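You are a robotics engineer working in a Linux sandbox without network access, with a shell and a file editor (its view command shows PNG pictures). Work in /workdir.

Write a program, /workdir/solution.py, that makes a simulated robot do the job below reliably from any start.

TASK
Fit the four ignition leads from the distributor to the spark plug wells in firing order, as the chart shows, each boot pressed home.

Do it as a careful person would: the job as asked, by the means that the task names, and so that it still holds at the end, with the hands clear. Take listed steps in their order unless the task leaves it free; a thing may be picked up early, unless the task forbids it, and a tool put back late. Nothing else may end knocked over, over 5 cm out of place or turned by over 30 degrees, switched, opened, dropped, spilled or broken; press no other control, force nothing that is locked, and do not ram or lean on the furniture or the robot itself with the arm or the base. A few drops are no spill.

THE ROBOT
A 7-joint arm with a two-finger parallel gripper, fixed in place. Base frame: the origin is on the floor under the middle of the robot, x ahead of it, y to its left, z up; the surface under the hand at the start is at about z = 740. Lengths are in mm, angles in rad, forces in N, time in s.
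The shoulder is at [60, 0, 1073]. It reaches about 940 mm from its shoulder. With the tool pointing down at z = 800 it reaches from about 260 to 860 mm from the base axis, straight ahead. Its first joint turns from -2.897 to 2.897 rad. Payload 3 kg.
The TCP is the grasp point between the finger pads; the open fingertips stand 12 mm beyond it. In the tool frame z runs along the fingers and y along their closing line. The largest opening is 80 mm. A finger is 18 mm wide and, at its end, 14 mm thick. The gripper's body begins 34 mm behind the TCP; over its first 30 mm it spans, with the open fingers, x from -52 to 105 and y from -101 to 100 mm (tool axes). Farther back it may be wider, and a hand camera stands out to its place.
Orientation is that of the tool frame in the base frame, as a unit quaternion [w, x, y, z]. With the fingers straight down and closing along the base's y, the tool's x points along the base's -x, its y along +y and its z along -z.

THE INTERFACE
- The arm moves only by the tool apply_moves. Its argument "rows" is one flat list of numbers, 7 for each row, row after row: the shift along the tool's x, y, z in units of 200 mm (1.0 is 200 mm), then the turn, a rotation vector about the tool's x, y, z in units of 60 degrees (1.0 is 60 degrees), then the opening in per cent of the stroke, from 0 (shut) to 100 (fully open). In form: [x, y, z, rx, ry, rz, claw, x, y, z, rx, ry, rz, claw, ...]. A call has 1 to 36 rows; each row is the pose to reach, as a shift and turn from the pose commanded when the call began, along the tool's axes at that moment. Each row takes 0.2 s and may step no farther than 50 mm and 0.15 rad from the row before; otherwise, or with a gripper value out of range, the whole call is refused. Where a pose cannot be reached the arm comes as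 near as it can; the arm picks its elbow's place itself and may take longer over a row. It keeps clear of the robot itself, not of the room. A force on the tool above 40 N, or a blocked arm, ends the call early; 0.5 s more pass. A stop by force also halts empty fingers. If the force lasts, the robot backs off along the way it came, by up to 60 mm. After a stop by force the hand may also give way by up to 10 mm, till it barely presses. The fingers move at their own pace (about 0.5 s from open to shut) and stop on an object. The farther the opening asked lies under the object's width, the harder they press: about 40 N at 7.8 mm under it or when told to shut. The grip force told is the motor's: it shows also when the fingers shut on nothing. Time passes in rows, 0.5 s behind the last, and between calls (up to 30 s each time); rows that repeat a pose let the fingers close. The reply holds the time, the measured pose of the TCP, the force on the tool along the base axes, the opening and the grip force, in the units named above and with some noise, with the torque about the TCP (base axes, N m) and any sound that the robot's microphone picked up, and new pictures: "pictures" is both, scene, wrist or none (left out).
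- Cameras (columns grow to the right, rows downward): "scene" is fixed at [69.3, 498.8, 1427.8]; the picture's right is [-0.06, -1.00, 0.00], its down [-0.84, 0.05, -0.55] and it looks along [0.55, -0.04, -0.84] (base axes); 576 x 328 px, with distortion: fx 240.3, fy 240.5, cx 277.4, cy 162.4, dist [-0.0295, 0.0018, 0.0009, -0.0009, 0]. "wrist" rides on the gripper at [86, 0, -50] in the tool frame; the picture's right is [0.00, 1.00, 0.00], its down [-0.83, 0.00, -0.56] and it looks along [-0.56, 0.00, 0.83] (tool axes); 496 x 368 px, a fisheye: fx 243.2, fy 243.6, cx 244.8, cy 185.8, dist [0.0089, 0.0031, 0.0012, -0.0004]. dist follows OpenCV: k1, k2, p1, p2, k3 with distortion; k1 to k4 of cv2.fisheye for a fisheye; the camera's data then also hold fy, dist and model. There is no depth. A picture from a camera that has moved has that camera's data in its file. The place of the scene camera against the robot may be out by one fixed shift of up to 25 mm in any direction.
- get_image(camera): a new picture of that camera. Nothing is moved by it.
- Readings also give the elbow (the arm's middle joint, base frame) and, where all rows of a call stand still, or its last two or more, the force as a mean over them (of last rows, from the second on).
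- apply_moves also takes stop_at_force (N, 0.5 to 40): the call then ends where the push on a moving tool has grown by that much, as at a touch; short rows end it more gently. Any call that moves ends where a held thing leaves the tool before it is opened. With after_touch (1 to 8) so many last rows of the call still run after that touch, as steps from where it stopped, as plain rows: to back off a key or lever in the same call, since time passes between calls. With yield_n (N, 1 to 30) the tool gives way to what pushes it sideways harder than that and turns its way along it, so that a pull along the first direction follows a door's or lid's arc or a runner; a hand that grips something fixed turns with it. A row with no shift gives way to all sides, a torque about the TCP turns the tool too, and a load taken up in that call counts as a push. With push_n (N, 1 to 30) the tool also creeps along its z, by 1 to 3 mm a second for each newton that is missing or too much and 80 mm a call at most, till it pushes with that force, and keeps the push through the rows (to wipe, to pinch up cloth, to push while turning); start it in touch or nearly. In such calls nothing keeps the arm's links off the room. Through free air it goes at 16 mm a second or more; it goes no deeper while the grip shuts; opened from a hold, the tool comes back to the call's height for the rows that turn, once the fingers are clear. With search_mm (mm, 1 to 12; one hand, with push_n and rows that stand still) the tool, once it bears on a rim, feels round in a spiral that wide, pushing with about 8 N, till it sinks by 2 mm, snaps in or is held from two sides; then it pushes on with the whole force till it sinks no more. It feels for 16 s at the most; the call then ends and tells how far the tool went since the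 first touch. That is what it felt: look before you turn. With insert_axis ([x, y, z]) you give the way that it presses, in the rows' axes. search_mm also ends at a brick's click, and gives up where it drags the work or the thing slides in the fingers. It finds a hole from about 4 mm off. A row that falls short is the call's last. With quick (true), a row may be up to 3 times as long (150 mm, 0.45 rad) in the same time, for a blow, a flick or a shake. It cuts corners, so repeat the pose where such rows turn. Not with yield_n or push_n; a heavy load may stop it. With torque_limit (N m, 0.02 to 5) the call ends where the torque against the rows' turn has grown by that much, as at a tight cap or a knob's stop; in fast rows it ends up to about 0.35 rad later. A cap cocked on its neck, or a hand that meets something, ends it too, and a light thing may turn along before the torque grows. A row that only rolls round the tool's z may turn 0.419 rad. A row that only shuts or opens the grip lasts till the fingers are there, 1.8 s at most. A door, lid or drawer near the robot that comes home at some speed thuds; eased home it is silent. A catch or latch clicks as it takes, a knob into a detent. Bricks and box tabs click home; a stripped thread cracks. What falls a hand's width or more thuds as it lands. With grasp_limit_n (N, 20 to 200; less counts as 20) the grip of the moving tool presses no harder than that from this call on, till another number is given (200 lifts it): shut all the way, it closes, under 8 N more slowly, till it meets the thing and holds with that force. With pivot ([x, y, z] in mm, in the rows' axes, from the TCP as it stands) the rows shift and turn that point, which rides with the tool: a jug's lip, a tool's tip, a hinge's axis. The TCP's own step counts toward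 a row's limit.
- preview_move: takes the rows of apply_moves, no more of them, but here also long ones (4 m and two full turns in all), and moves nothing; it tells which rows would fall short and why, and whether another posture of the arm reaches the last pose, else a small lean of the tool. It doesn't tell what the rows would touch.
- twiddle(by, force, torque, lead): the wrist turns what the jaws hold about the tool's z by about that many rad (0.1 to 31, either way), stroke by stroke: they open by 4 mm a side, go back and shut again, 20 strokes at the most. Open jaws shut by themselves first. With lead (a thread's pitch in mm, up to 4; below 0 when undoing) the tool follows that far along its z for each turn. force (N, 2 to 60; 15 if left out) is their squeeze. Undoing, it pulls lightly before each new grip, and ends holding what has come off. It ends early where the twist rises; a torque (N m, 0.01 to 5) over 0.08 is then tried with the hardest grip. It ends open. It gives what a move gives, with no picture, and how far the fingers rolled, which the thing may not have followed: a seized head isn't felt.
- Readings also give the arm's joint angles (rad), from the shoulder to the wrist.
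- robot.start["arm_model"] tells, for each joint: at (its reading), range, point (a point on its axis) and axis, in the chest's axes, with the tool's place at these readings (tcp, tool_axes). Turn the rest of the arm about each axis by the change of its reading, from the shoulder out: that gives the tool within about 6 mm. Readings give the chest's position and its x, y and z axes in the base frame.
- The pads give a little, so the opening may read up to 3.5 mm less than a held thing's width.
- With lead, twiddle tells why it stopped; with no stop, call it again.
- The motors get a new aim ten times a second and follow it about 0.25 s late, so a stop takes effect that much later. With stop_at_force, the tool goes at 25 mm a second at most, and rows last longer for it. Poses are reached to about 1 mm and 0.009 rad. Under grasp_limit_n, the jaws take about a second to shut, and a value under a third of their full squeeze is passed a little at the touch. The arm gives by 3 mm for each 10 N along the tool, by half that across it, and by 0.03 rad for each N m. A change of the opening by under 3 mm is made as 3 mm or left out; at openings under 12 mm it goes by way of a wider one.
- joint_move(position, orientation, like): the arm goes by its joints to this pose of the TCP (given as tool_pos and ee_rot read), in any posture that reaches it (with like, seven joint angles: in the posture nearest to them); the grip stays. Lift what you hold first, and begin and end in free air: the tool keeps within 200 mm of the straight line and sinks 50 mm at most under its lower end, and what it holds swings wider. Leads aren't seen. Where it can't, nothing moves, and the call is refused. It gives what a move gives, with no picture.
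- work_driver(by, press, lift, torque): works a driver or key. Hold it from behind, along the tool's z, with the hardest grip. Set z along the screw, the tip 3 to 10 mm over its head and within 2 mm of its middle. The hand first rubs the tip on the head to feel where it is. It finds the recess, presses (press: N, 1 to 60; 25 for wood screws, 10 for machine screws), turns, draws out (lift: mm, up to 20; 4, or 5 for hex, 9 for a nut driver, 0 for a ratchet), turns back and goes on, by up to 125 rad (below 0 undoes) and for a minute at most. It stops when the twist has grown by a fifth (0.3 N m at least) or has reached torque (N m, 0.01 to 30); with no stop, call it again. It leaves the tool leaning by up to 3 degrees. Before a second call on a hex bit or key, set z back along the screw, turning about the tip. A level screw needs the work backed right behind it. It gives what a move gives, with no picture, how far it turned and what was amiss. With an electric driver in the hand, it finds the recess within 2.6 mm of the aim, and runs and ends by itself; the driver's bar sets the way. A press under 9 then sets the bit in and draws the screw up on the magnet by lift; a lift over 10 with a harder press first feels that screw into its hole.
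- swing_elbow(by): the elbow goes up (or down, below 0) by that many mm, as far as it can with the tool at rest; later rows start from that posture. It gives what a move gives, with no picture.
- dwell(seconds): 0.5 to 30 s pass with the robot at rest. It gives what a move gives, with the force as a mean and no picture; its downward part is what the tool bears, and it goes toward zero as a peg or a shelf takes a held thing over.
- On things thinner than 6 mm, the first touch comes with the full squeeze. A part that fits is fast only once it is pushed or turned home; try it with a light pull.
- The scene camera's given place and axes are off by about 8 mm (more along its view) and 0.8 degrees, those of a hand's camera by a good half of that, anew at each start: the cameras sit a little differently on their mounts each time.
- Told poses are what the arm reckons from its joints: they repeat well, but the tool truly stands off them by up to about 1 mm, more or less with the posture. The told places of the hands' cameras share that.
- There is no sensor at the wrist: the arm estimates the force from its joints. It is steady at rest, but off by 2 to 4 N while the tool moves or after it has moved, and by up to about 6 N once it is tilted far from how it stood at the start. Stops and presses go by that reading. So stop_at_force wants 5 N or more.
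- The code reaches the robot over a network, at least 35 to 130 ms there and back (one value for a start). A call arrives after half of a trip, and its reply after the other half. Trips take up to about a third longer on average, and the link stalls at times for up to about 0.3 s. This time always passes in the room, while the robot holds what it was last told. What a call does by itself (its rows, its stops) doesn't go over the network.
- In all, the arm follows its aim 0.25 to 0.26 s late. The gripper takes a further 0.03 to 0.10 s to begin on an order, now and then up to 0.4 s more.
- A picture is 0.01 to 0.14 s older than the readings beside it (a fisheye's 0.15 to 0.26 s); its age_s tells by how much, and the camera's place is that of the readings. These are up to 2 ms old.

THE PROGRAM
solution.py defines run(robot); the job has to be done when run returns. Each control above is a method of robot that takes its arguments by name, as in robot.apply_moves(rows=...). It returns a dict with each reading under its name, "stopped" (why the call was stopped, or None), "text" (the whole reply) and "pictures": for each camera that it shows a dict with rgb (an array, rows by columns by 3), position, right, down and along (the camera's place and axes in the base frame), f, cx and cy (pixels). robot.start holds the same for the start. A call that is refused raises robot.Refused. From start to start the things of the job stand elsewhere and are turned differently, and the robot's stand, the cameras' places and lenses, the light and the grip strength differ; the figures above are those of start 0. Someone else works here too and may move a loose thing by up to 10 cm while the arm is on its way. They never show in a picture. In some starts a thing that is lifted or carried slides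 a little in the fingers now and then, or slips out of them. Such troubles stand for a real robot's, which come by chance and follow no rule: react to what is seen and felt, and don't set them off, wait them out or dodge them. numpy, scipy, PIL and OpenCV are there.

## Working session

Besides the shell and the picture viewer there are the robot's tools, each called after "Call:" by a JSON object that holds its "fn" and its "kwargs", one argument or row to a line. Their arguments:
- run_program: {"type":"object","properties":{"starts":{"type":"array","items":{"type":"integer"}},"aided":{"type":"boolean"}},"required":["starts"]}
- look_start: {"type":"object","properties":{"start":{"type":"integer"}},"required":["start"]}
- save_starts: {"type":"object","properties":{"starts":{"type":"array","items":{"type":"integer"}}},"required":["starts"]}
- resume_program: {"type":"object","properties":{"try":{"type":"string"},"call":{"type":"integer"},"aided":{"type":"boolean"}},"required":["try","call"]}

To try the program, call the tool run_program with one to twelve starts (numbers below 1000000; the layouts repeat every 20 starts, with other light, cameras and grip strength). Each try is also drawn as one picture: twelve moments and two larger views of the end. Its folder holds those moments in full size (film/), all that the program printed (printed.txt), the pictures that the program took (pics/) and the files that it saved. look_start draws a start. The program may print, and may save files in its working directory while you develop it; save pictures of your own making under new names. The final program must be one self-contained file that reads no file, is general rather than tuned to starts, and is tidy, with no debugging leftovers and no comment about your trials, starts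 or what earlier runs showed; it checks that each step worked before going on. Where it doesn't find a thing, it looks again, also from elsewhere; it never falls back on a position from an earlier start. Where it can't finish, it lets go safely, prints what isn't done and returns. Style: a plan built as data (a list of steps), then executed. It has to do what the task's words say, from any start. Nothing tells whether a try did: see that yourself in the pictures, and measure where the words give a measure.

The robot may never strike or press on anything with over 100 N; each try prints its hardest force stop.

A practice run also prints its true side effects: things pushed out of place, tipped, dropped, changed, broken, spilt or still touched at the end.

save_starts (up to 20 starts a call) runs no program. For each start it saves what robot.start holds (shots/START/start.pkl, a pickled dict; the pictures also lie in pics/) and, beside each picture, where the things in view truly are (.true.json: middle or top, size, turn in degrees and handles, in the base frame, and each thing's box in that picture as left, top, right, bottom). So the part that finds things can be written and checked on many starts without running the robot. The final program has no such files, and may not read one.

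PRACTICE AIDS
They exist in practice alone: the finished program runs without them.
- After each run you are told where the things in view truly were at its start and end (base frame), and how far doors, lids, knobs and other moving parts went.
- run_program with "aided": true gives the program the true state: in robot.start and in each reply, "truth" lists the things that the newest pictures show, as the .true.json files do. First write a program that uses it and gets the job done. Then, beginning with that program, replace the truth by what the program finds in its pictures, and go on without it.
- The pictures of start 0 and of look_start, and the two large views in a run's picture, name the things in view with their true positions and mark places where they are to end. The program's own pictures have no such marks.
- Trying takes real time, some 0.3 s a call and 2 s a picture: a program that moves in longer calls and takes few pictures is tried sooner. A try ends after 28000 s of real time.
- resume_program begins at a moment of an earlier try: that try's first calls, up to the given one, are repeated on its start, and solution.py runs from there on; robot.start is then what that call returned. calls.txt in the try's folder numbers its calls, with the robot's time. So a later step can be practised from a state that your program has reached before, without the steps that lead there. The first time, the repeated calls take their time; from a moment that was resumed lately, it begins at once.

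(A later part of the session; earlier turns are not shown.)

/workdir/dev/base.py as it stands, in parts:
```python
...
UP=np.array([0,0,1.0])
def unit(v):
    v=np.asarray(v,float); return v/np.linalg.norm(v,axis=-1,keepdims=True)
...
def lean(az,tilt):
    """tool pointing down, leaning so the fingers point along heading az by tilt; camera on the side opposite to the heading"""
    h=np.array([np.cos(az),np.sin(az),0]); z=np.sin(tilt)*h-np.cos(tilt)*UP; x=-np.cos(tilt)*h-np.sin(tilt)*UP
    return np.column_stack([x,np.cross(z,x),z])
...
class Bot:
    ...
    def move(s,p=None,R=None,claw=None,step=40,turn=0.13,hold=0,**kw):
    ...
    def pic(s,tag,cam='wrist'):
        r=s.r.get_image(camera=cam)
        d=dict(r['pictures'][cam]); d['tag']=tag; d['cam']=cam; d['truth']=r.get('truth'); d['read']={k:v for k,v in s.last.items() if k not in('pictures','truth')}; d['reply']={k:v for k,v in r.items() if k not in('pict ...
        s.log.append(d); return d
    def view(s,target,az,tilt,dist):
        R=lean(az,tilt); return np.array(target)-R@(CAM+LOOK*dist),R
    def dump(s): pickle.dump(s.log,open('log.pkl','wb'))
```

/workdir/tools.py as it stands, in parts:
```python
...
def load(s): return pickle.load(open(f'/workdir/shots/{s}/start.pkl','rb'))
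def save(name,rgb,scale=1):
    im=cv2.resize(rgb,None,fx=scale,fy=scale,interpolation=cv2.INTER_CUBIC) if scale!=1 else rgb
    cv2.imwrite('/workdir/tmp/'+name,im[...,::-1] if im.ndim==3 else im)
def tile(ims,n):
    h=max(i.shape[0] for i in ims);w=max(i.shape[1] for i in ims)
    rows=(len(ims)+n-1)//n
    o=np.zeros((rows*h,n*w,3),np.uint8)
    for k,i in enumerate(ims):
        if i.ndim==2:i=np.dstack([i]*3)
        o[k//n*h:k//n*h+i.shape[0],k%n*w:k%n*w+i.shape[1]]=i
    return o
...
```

Call:
{"fn": "run_program", "kwargs": {
  "starts": [0],
  "aided": true
}}

```text
start 0: the program ran to its end; ended at 33 s after 30 calls; force stops 0; side effects: none; picture: runs/004_start0/film.png
truly, at the start (base frame, mm): ignition lead middle [193.0, 645.0, 744.0]; spark plug boot middle [80.0, 620.0, 749.0], turned -66.0 degrees; distributor boot middle [105.0, 581.0, 748.0], turned -67.0 degrees; ignition lead middle [165.0, 548.0, 744.0]; spark plug boot middle [55.0, 512.0, 749.0], turned -60.0 degrees; distributor boot middle [83.0, 475.0, 748.0], turned -60.0 degrees; ignition lead middle [439.0, 231.0, 789.0]; spark plug boot middle [376.0, 167.0, 750.0], turned -38.0 degrees; distributor boot middle [416.0, 143.0, 748.0], turned -38.0 degrees; ignition lead middle [591.0, 43.0, 744.0]; spark plug boot middle [476.0, 47.0, 749.0], turned -81.0 degrees; distributor boot middle [490.0, 3.0, 748.0], turned -81.0 degrees
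truly, at the end (base frame, mm): ignition lead middle [193.0, 645.0, 744.0]; spark plug boot middle [80.0, 620.0, 749.0], turned -66.0 degrees; distributor boot middle [105.0, 581.0, 748.0], turned -67.0 degrees; ignition lead middle [165.0, 548.0, 744.0]; spark plug boot middle [55.0, 512.0, 749.0], turned -60.0 degrees; distributor boot middle [83.0, 475.0, 748.0], turned -60.0 degrees; ignition lead middle [439.0, 231.0, 789.0]; spark plug boot middle [376.0, 167.0, 750.0], turned -38.0 degrees; distributor boot middle [416.0, 143.0, 748.0], turned -38.0 degrees; ignition lead middle [403.0, 476.0, 910.0]; spark plug boot middle [382.0, 442.0, 779.0], turned -34.0 degrees; distributor boot middle [462.0, 448.0, 846.0], turned -30.0 degrees
per_width: 14.4
finger_force: 39.8
joint angles: [0.89, 0.419, 0.035, 2.094, 2.241, 0.093, -2.349]
elbow: [185.9, 159.9, 1328.1]
joints allow a turn about the tool's z of: [5.236, -2.269]
chest position: [-0.0, 0.1, 1072.9]
chest axes: [[1.0, 0.0, 0.0], [0.0, 1.0, 0.0], [0.0, 0.0, 1.0]]
stopped in row 5: the force on the tool changed by as much as was asked; the commanded pose now lies on the row's line, as far along as the tool got
move [457. 439. 845.] err [0.5 1.2 7.1] 0.01 None F [-0.3, -1.4, 14.9] w 14.4 39.6 q [0.93, 0.454, -0.019, 2.079, 2.316, 0.134, -2.419] t 26.0
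t: 26.0
tool_pos: [457.3, 439.9, 852.4]
ee_rot: [0.298, -0.471, 0.812, 0.175]
contact_force: [-0.3, -1.4, 14.9]
moment: [0.13, -0.16, 0.15]
gripper_width: 14.4
finger_force: 39.6
joint angles: [0.93, 0.454, -0.019, 2.079, 2.316, 0.134, -2.419]
elbow: [188.0, 169.9, 1321.0]
joints allow a turn about the tool's z of: [5.236, -2.269]
chest position: [-0.2, -0.1, 1072.9]
chest axes: [[1.0, 0.0, 0.0002], [0.0, 1.0, 0.0002], [-0.0002, -0.0002, 1.0]]
heard: snap
move [457. 440. 852.] err [0.  0.  0.1] 0.002 None F [0.1, -0.9, 1.1] w 24.6 0.1 q [0.932, 0.454, -0.021, 2.08, 2.316, 0.134, -2.419] t 28.0
move [432. 395. 914.] err [-1.6 -0.5 -7. ] 0.009 None F [0.4, 0.3, 0.9] w 24.6 0.0 q [0.881, 0.218, 0.035, 2.29, 2.194, 0.099, -2.306] t 29.2
t: 29.2
tool_pos: [430.0, 394.9, 906.7]
ee_rot: [0.296, -0.472, 0.812, 0.171]
contact_force: [0.4, 0.3, 0.9]
moment: [-0.06, 0.07, 0.09]
gripper_width: 24.6
finger_force: 0.0
joint angles: [0.881, 0.218, 0.035, 2.29, 2.194, 0.099, -2.306]
elbow: [152.0, 116.9, 1364.0]
joints allow a turn about the tool's z of: [5.236, -1.396]
chest position: [-0.0, 0.1, 1072.9]
chest axes: [[1.0, -0.0001, 0.0], [0.0001, 1.0, 0.0], [0.0, 0.0, 1.0]]
move [ 400.  100. 1100.] err [0.9 1.2 0.3] 0.01 None F [-0.4, 0.6, -1.2] w 24.6 0.1 q [0.019, -0.644, 0.232, 2.585, 0.154, 1.196, -0.367] t 32.9
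    {'name': 'spark plug boot', 'centre': [376.0, 167.0, 750.0], 'size': [19.0, 19.0, 62.0], 'yaw': -38.0, 'tilt': 89, 'foot_top_z': [740.0, 759.0]}
    {'name': 'distributor boot', 'centre': [416.0, 143.0, 748.0], 'size': [16.0, 16.0, 49.0], 'yaw': -38.0, 'tilt': 91, 'foot_top_z': [740.0, 757.0]}
    {'name': 'spark plug boot', 'centre': [382.0, 442.0, 779.0], 'size': [19.0, 19.0, 62.0], 'yaw': -34.0, 'tilt': 18, 'foot_top_z': [745.0, 813.0]}
    {'name': 'distributor boot', 'centre': [462.0, 448.0, 846.0], 'size': [16.0, 16.0, 49.0], 'yaw': -30.0, 'tilt': 0, 'foot_top_z': [821.0, 870.0]}
```

```bash
cd /workdir; grep -E "^(move|heard|stopped)" runs/004_start0/printed.txt | cut -c1-230; python3 -c "
from tools import *
L=pickle.load(open('runs/004_start0/log.pkl','rb'))
save('a.png',tile([d['rgb'] for d in L if d['cam']=='wrist'],3),1.25)
save('b.png',tile([d['rgb'][20:280,180:500] for d in L if d['cam']=='scene'],3),2)
"
```

```text
move [497.   4. 876.] err [-0.4 -0.2  0.3] 0.008 None F [0.0, -0.2, 0.2] w 33.9 0.0 q [0.154, 0.501, -0.115, 1.927, -0.038, 1.585, -0.11] t 2.0
move [497.   4. 768.] err [-0.3 -0.2  0. ] 0.006 None F [0.3, -0.1, 0.8] w 33.9 0.2 q [0.14, 0.724, -0.099, 1.883, -0.023, 1.403, -0.103] t 3.2
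move [497.   4. 750.] err [0.2 0.  6.2] 0.009 stopped in row 6: the force on the tool changed by as much as was asked; the commanded pose now lies on the row's line, as far along as the tool got F [0.0, 0.2, 4.5] w 33.9 0.1 q [0.1
stopped in row 6: the force on the tool changed by as much as was asked; the commanded pose now lies on the row's line, as far along as the tool got
move [497.   4. 757.] err [-0.2 -0.3 -0.1] 0.005 None F [-0.2, -0.2, 0.9] w 33.9 0.0 q [0.143, 0.75, -0.098, 1.873, -0.03, 1.393, -0.101] t 6.2
move [497.   4. 757.] err [-0.2 -0.3 -0.1] 0.005 None F [-0.2, -0.2, 0.6] w 14.4 40.1 q [0.143, 0.75, -0.098, 1.871, -0.03, 1.395, -0.101] t 7.6
move [497.   4. 857.] err [-0.  -0.1  0.3] 0.007 None F [-0.2, -0.5, 0.0] w 14.4 39.9 q [0.15, 0.538, -0.106, 1.923, -0.045, 1.555, -0.105] t 9.0
move [ 520.  100. 1000.] err [ 0.9  0.4 -0.6] 0.013 None F [-0.8, -0.6, -0.4] w 14.4 39.4 q [0.237, -0.127, -0.021, 2.416, -0.009, 0.862, 0.056] t 11.7
move [540. 300. 980.] err [-0.2  1.  -1. ] 0.008 None F [-0.6, -1.0, -0.5] w 14.4 40.2 q [0.553, 0.068, 0.051, 2.365, 1.34, 0.288, -1.686] t 15.1
move [457. 439. 913.] err [-1.9 -0.  -1.4] 0.008 None F [-0.7, -1.0, 0.1] w 14.4 39.6 q [0.775, 0.321, 0.183, 2.147, 1.997, 0.024, -2.112] t 17.5
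move [457. 439. 874.] err [-2.2  0.3 -1.2] 0.008 None F [0.0, -1.2, -0.1] w 14.4 40.1 q [0.878, 0.407, 0.052, 2.098, 2.222, 0.084, -2.334] t 18.9
move [457. 439. 847.] err [-1.5 -0.  20.1] 0.008 stopped in row 5: the force on the tool changed by as much as was asked; the commanded pose now lies on the row's line, as far along as the tool got F [1.0, 0.6, 0.3] w 14.4 39.8 q 
stopped in row 5: the force on the tool changed by as much as was asked; the commanded pose now lies on the row's line, as far along as the tool got
move [457. 439. 845.] err [0.5 1.2 7.1] 0.01 None F [-0.3, -1.4, 14.9] w 14.4 39.6 q [0.93, 0.454, -0.019, 2.079, 2.316, 0.134, -2.419] t 26.0
heard: snap
move [457. 440. 852.] err [0.  0.  0.1] 0.002 None F [0.1, -0.9, 1.1] w 24.6 0.1 q [0.932, 0.454, -0.021, 2.08, 2.316, 0.134, -2.419] t 28.0
move [432. 395. 914.] err [-1.6 -0.5 -7. ] 0.009 None F [0.4, 0.3, 0.9] w 24.6 0.0 q [0.881, 0.218, 0.035, 2.29, 2.194, 0.099, -2.306] t 29.2
move [ 400.  100. 1100.] err [0.9 1.2 0.3] 0.01 None F [-0.4, 0.6, -1.2] w 24.6 0.1 q [0.019, -0.644, 0.232, 2.585, 0.154, 1.196, -0.367] t 32.9
```

View /workdir/tmp/a.png

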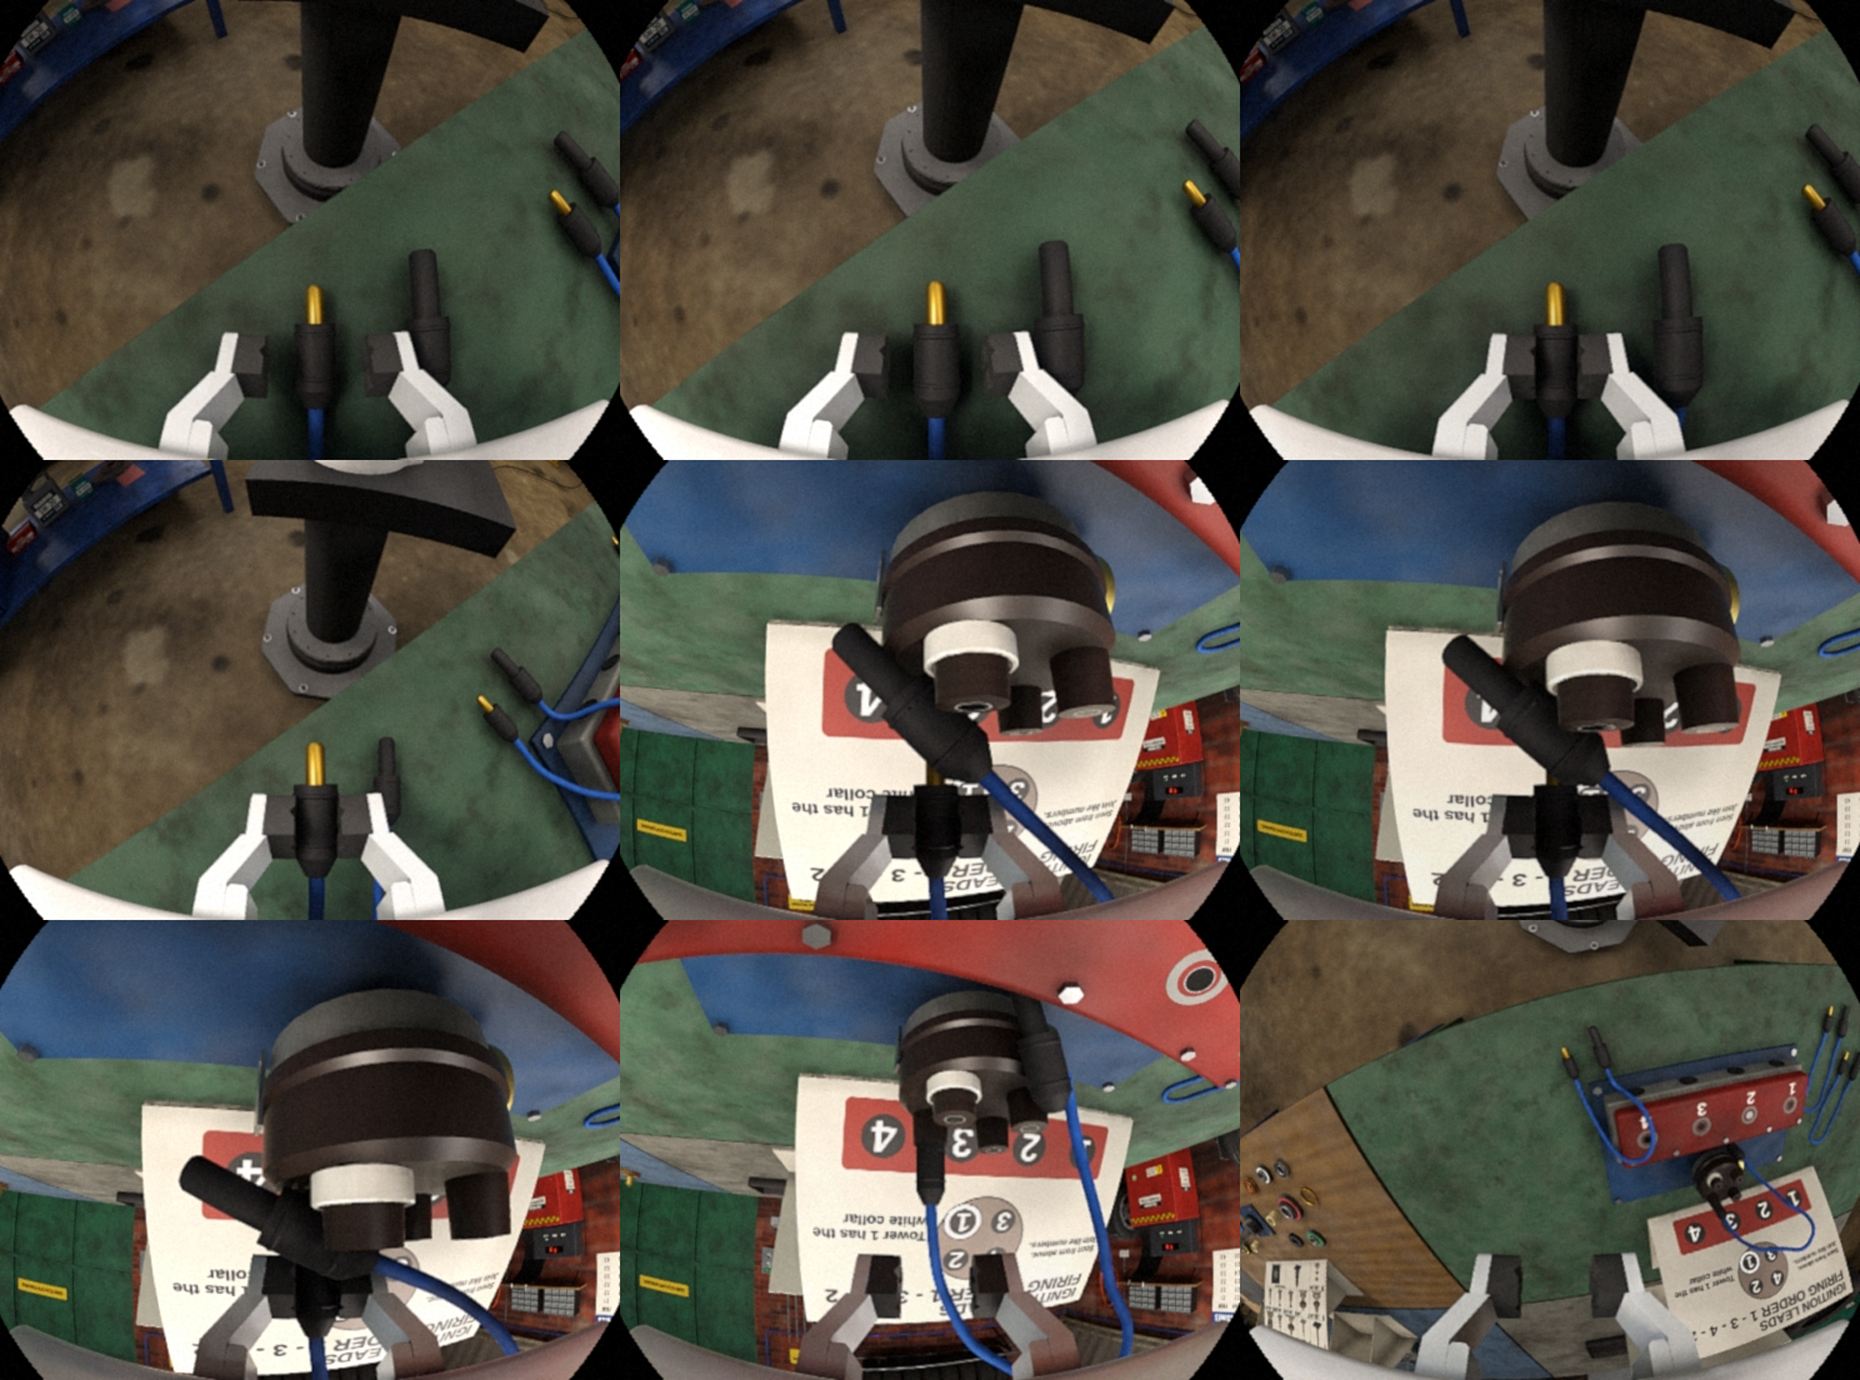

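View /workdir/tmp/b.png

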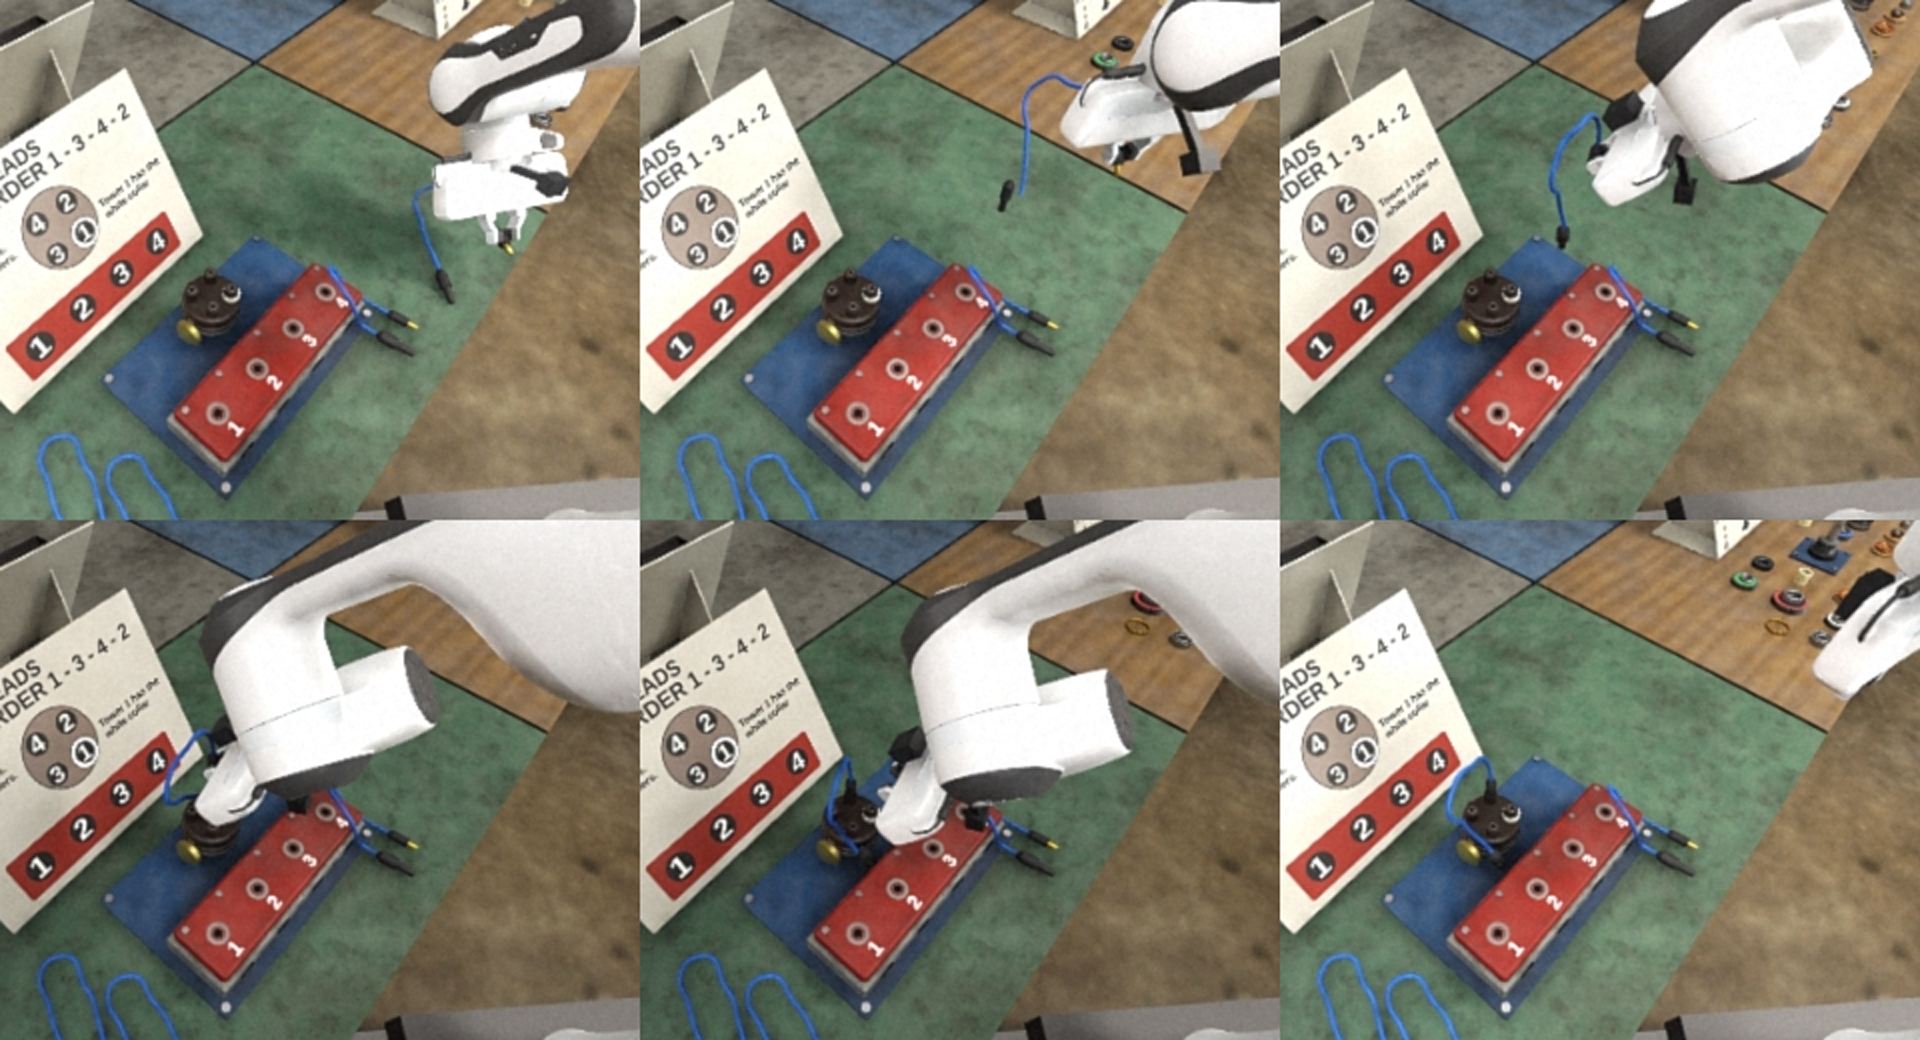

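```bash
cd /workdir && python3 -c "
from tools import *
save('a.png',tile([load(s)['pictures']['wrist']['rgb'] for s in range(20)],4),0.95)
for s in range(0,20,4):
    c=load(s)['pictures']['wrist'];print(c['f'],c['fy'],c['cx'],c['cy'],c['dist'])
"
```

```text
243.2 243.6 244.8 185.8 [ 0.0089  0.0031  0.0012 -0.0004]
243.2 243.6 244.8 185.8 [ 0.0089  0.0031  0.0012 -0.0004]
243.2 243.6 244.8 185.8 [ 0.0089  0.0031  0.0012 -0.0004]
243.2 243.6 244.8 185.8 [ 0.0089  0.0031  0.0012 -0.0004]
243.2 243.6 244.8 185.8 [ 0.0089  0.0031  0.0012 -0.0004]
```

View /workdir/tmp/a.png

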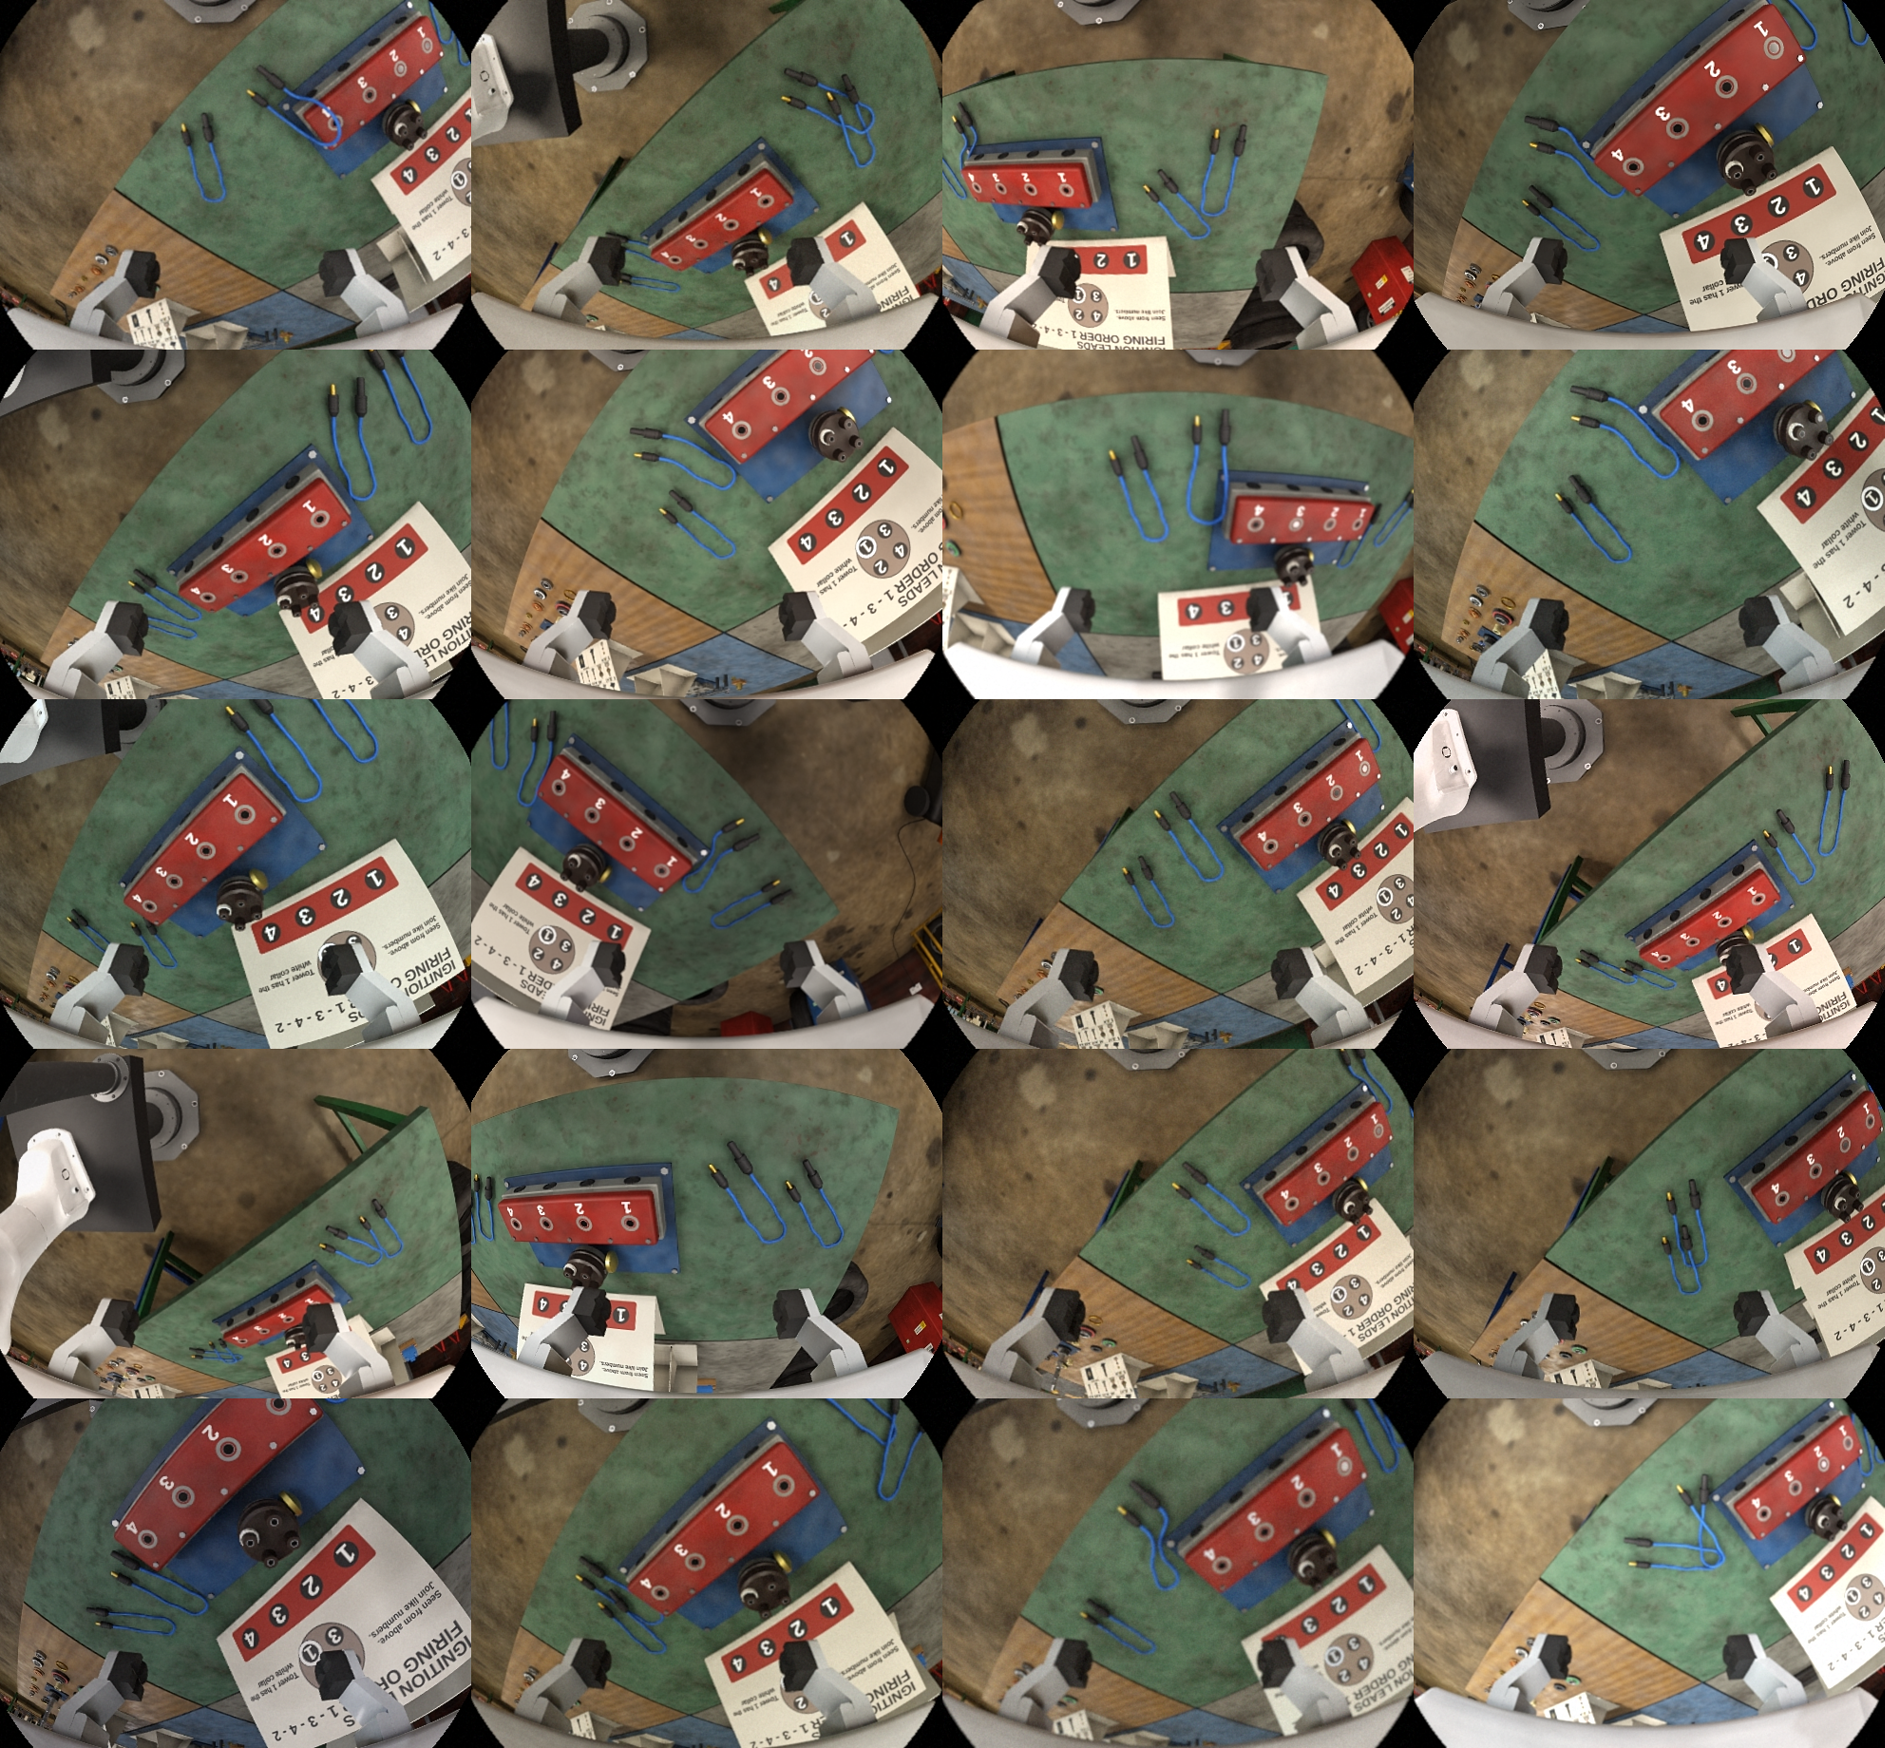

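```bash
cd /workdir && cat > dev/e4.py <<'E'
def run(robot):
    b=Bot(robot); D=np.radians
    C=np.array([349.8,363.5,0]); U=unit([1,-1,0]); V=unit([1,1,0])
    def W(u,v,z): return C+u*U+v*V+z*UP
    def tr(tag):
        r=robot.get_image(camera='scene'); b.log.append(dict(r['pictures']['scene'],cam='scene',tag=tag))
        print('TR',tag,'tcp',np.round([(b.p-C)@U,(b.p-C)@V,b.p[2]]),[(t['name'][:4],int((t['centre']-C)@U),int((t['centre']-C)@V),t['centre'][2],t.get('tilt',t.get('top_z'))) for t in r['truth'][k*3:k*3+3]])
    try:
        for k,c,az,wu,hd,via in[(1,[55,512,749.5],30,-123,45+45,(-230,-60)),(3,[476,47,749.5],9,41,45-45,(41,-120)),(0,[80,620,749.5],24,-41,45+45,(-41,-120))]:
            az=D(az); d=-np.array([np.cos(az),np.sin(az),0]); o=np.array(c)+3*d
            R=lean(az,D(-50)); g=o-18*d; g[2]=756.5
            b.move([*g[:2],1020],lean(az,D(-20)),claw=42)
            b.move(g+[0,0,100],R); b.move(g+[0,0,12]); b.move(g,step=6); b.move(claw=0,hold=2)
            ot=R.T@(o-g)
            b.move(g+[0,0,100]); tr('lift')
            R2=lean(D(hd),D(40)); T=W(wu,0,809.5)
            b.move(W(*via,980),lean(D(hd),D(0)),step=25,turn=0.1); tr('mid')
            print(robot.preview_move(rows=[0,0,0,0,-0.6,0,0, 0,0,0,0,-1.6,0,0, 0,0,4,0,-1.6,0,0]))
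            b.move(W(*via,980),R2,step=25,turn=0.1,hold=4); tr('hang')
            b.move(W(*via,875),R2,step=20); tr('low'); b.pic('low')
            b.move(T+[0,0,42]-R2@ot,R2,step=15); tr('over')
            b.move(T+[0,0,34]-R2@ot,R2,step=15,hold=2); b.pic('over')
            b.move(T+[0,0,4]-R2@ot,R2,step=2,stop_at_force=25)
            b.move(T+[0,0,-7]-R2@ot,R2,step=1,stop_at_force=25); b.pic('in'); tr('in')
            b.move(claw=36,hold=2); b.move(b.p-R2[:,2]*100,step=20); tr('out')
            b.move(b.p+[0,0,120]); b.move(*b.view(W(wu,-50,780),D(45),D(-20),330),hold=2); b.pic('end'); tr('end')
    finally: b.dump()
E
cat dev/base.py dev/e4.py > solution.py
```

```text
(no output)
```

Call:
{"fn": "run_program", "kwargs": {
  "starts": [0],
  "aided": true
}}

```text
start 0: the program ran to its end; ended at 110 s after 90 calls; force stops 0; side effects: none; picture: runs/005_start0/film.png
truly, at the start (base frame, mm): ignition lead middle [193.0, 645.0, 744.0]; spark plug boot middle [80.0, 620.0, 749.0], turned -66.0 degrees; distributor boot middle [105.0, 581.0, 748.0], turned -67.0 degrees; ignition lead middle [165.0, 548.0, 744.0]; spark plug boot middle [55.0, 512.0, 749.0], turned -60.0 degrees; distributor boot middle [83.0, 475.0, 748.0], turned -60.0 degrees; ignition lead middle [439.0, 231.0, 789.0]; spark plug boot middle [376.0, 167.0, 750.0], turned -38.0 degrees; distributor boot middle [416.0, 143.0, 748.0], turned -38.0 degrees; ignition lead middle [591.0, 43.0, 744.0]; spark plug boot middle [476.0, 47.0, 749.0], turned -81.0 degrees; distributor boot middle [490.0, 3.0, 748.0], turned -81.0 degrees
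truly, at the end (base frame, mm): ignition lead middle [370.0, 408.0, 929.0]; spark plug boot middle [323.0, 395.0, 834.0], turned -8.0 degrees; distributor boot middle [339.0, 365.0, 831.0], turned -10.0 degrees; ignition lead middle [290.0, 460.0, 919.0]; spark plug boot middle [263.0, 451.0, 813.0], turned 2.0 degrees; distributor boot middle [260.0, 497.0, 822.0], turned 10.0 degrees; ignition lead middle [439.0, 231.0, 789.0]; spark plug boot middle [377.0, 166.0, 749.0], turned -35.0 degrees; distributor boot middle [416.0, 144.0, 749.0], turned -37.0 degrees; ignition lead middle [382.0, 98.0, 753.0]; spark plug boot middle [342.0, 203.0, 751.0], turned -148.0 degrees; distributor boot middle [320.0, 186.0, 748.0], turned -155.0 degrees; firing order chart middle [516.0, 662.0, 873.0], turned -43.0 degrees
F [-4.4, -4.4, 13.6] w 17.9 39.9 q [0.613, 0.182, 0.358, 2.527, 1.995, 0.356, -2.557] t 98.5
t: 98.5
tool_pos: [322.6, 386.5, 854.4]
ee_rot: [-0.246, 0.668, -0.66, -0.242]
contact_force: [-4.4, -4.4, 13.6]
moment: [-0.02, 0.13, 0.13]
gripper_width: 17.9
finger_force: 39.9
joint angles: [0.613, 0.182, 0.358, 2.527, 1.995, 0.356, -2.557]
elbow: [152.0, 99.9, 1370.0]
joints allow a turn about the tool's z of: [5.76, -1.047]
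chest position: [0.1, 0.1, 1072.9]
chest axes: [[1.0, 0.0, -0.0001], [0.0, 1.0, 0.0], [0.0001, 0.0, 1.0]]
stopped in row 9: the force on the tool changed by as much as was asked; the commanded pose now lies on the row's line, as far along as the tool got
move [321. 385. 820.] err [ 0.6  1.3 32.1] 0.002 stopped in row 12: the force on the tool changed by as much as was asked; the commanded pose now lies on the row's line, as far along as the tool got F [1.1, 2.6, 3.7] w 17.9 40.3 q [0.616, 0.187, 0.36, 2.524, 1.995, 0.347, -2.543] t 101.6
t: 101.6
tool_pos: [321.4, 386.8, 852.6]
ee_rot: [-0.242, 0.665, -0.664, -0.241]
contact_force: [1.1, 2.6, 3.7]
moment: [-0.16, -0.09, 0.17]
gripper_width: 17.9
finger_force: 40.3
joint angles: [0.616, 0.187, 0.36, 2.524, 1.995, 0.347, -2.543]
elbow: [153.1, 101.1, 1369.2]
joints allow a turn about the tool's z of: [5.76, -1.047]
chest position: [-0.0, 0.1, 1072.9]
chest axes: [[1.0, 0.0, 0.0], [0.0, 1.0, 0.0], [0.0, 0.0, 1.0]]
stopped in row 12: the force on the tool changed by as much as was asked; the commanded pose now lies on the row's line, as far along as the tool got
TR in tcp [-37.  -4. 853.] [('igni', -20, 41, 931.0, 999.0), ('spar', -41, 0, 839.0, 2), ('dist', -10, -7, 831.0, 37)]
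move [321. 387. 853.] err [-1.  -0.9 -0.5] 0.007 None F [0.2, 1.9, 2.3] w 28.9 0.1 q [0.614, 0.185, 0.36, 2.529, 1.986, 0.353, -2.534] t 103.4
move [321. 323. 929.] err [-0.9 -1.8 -0.8] 0.008 None F [-1.3, 0.4, -0.5] w 28.9 0.1 q [0.552, -0.211, 0.319, 2.779, 1.602, 0.489, -2.145] t 105.2
TR out tcp [  9. -49. 929.] [('igni', -17, 45, 929.0, 997.0), ('spar', -41, 3, 834.0, 6), ('dist', -8, -6, 831.0, 36)]
move [ 321.  323. 1049.] err [-0.4 -1.3 -0.4] 0.012 None F [-0.4, 0.2, -1.2] w 28.9 0.0 q [0.499, -0.569, 0.295, 2.787, 1.136, 0.703, -1.618] t 106.8
move [ 273.  345. 1024.] err [-0.3 -0.8  0.4] 0.008 None F [-0.2, 0.3, 0.0] w 28.9 0.0 q [-0.005, -0.283, 0.944, 2.33, 0.271, 1.354, -0.012] t 109.9
TR end tcp [ -41.  -67. 1024.] [('igni', -17, 45, 929.0, 997.0), ('spar', -41, 3, 834.0, 6), ('dist', -8, -6, 831.0, 36)]
```

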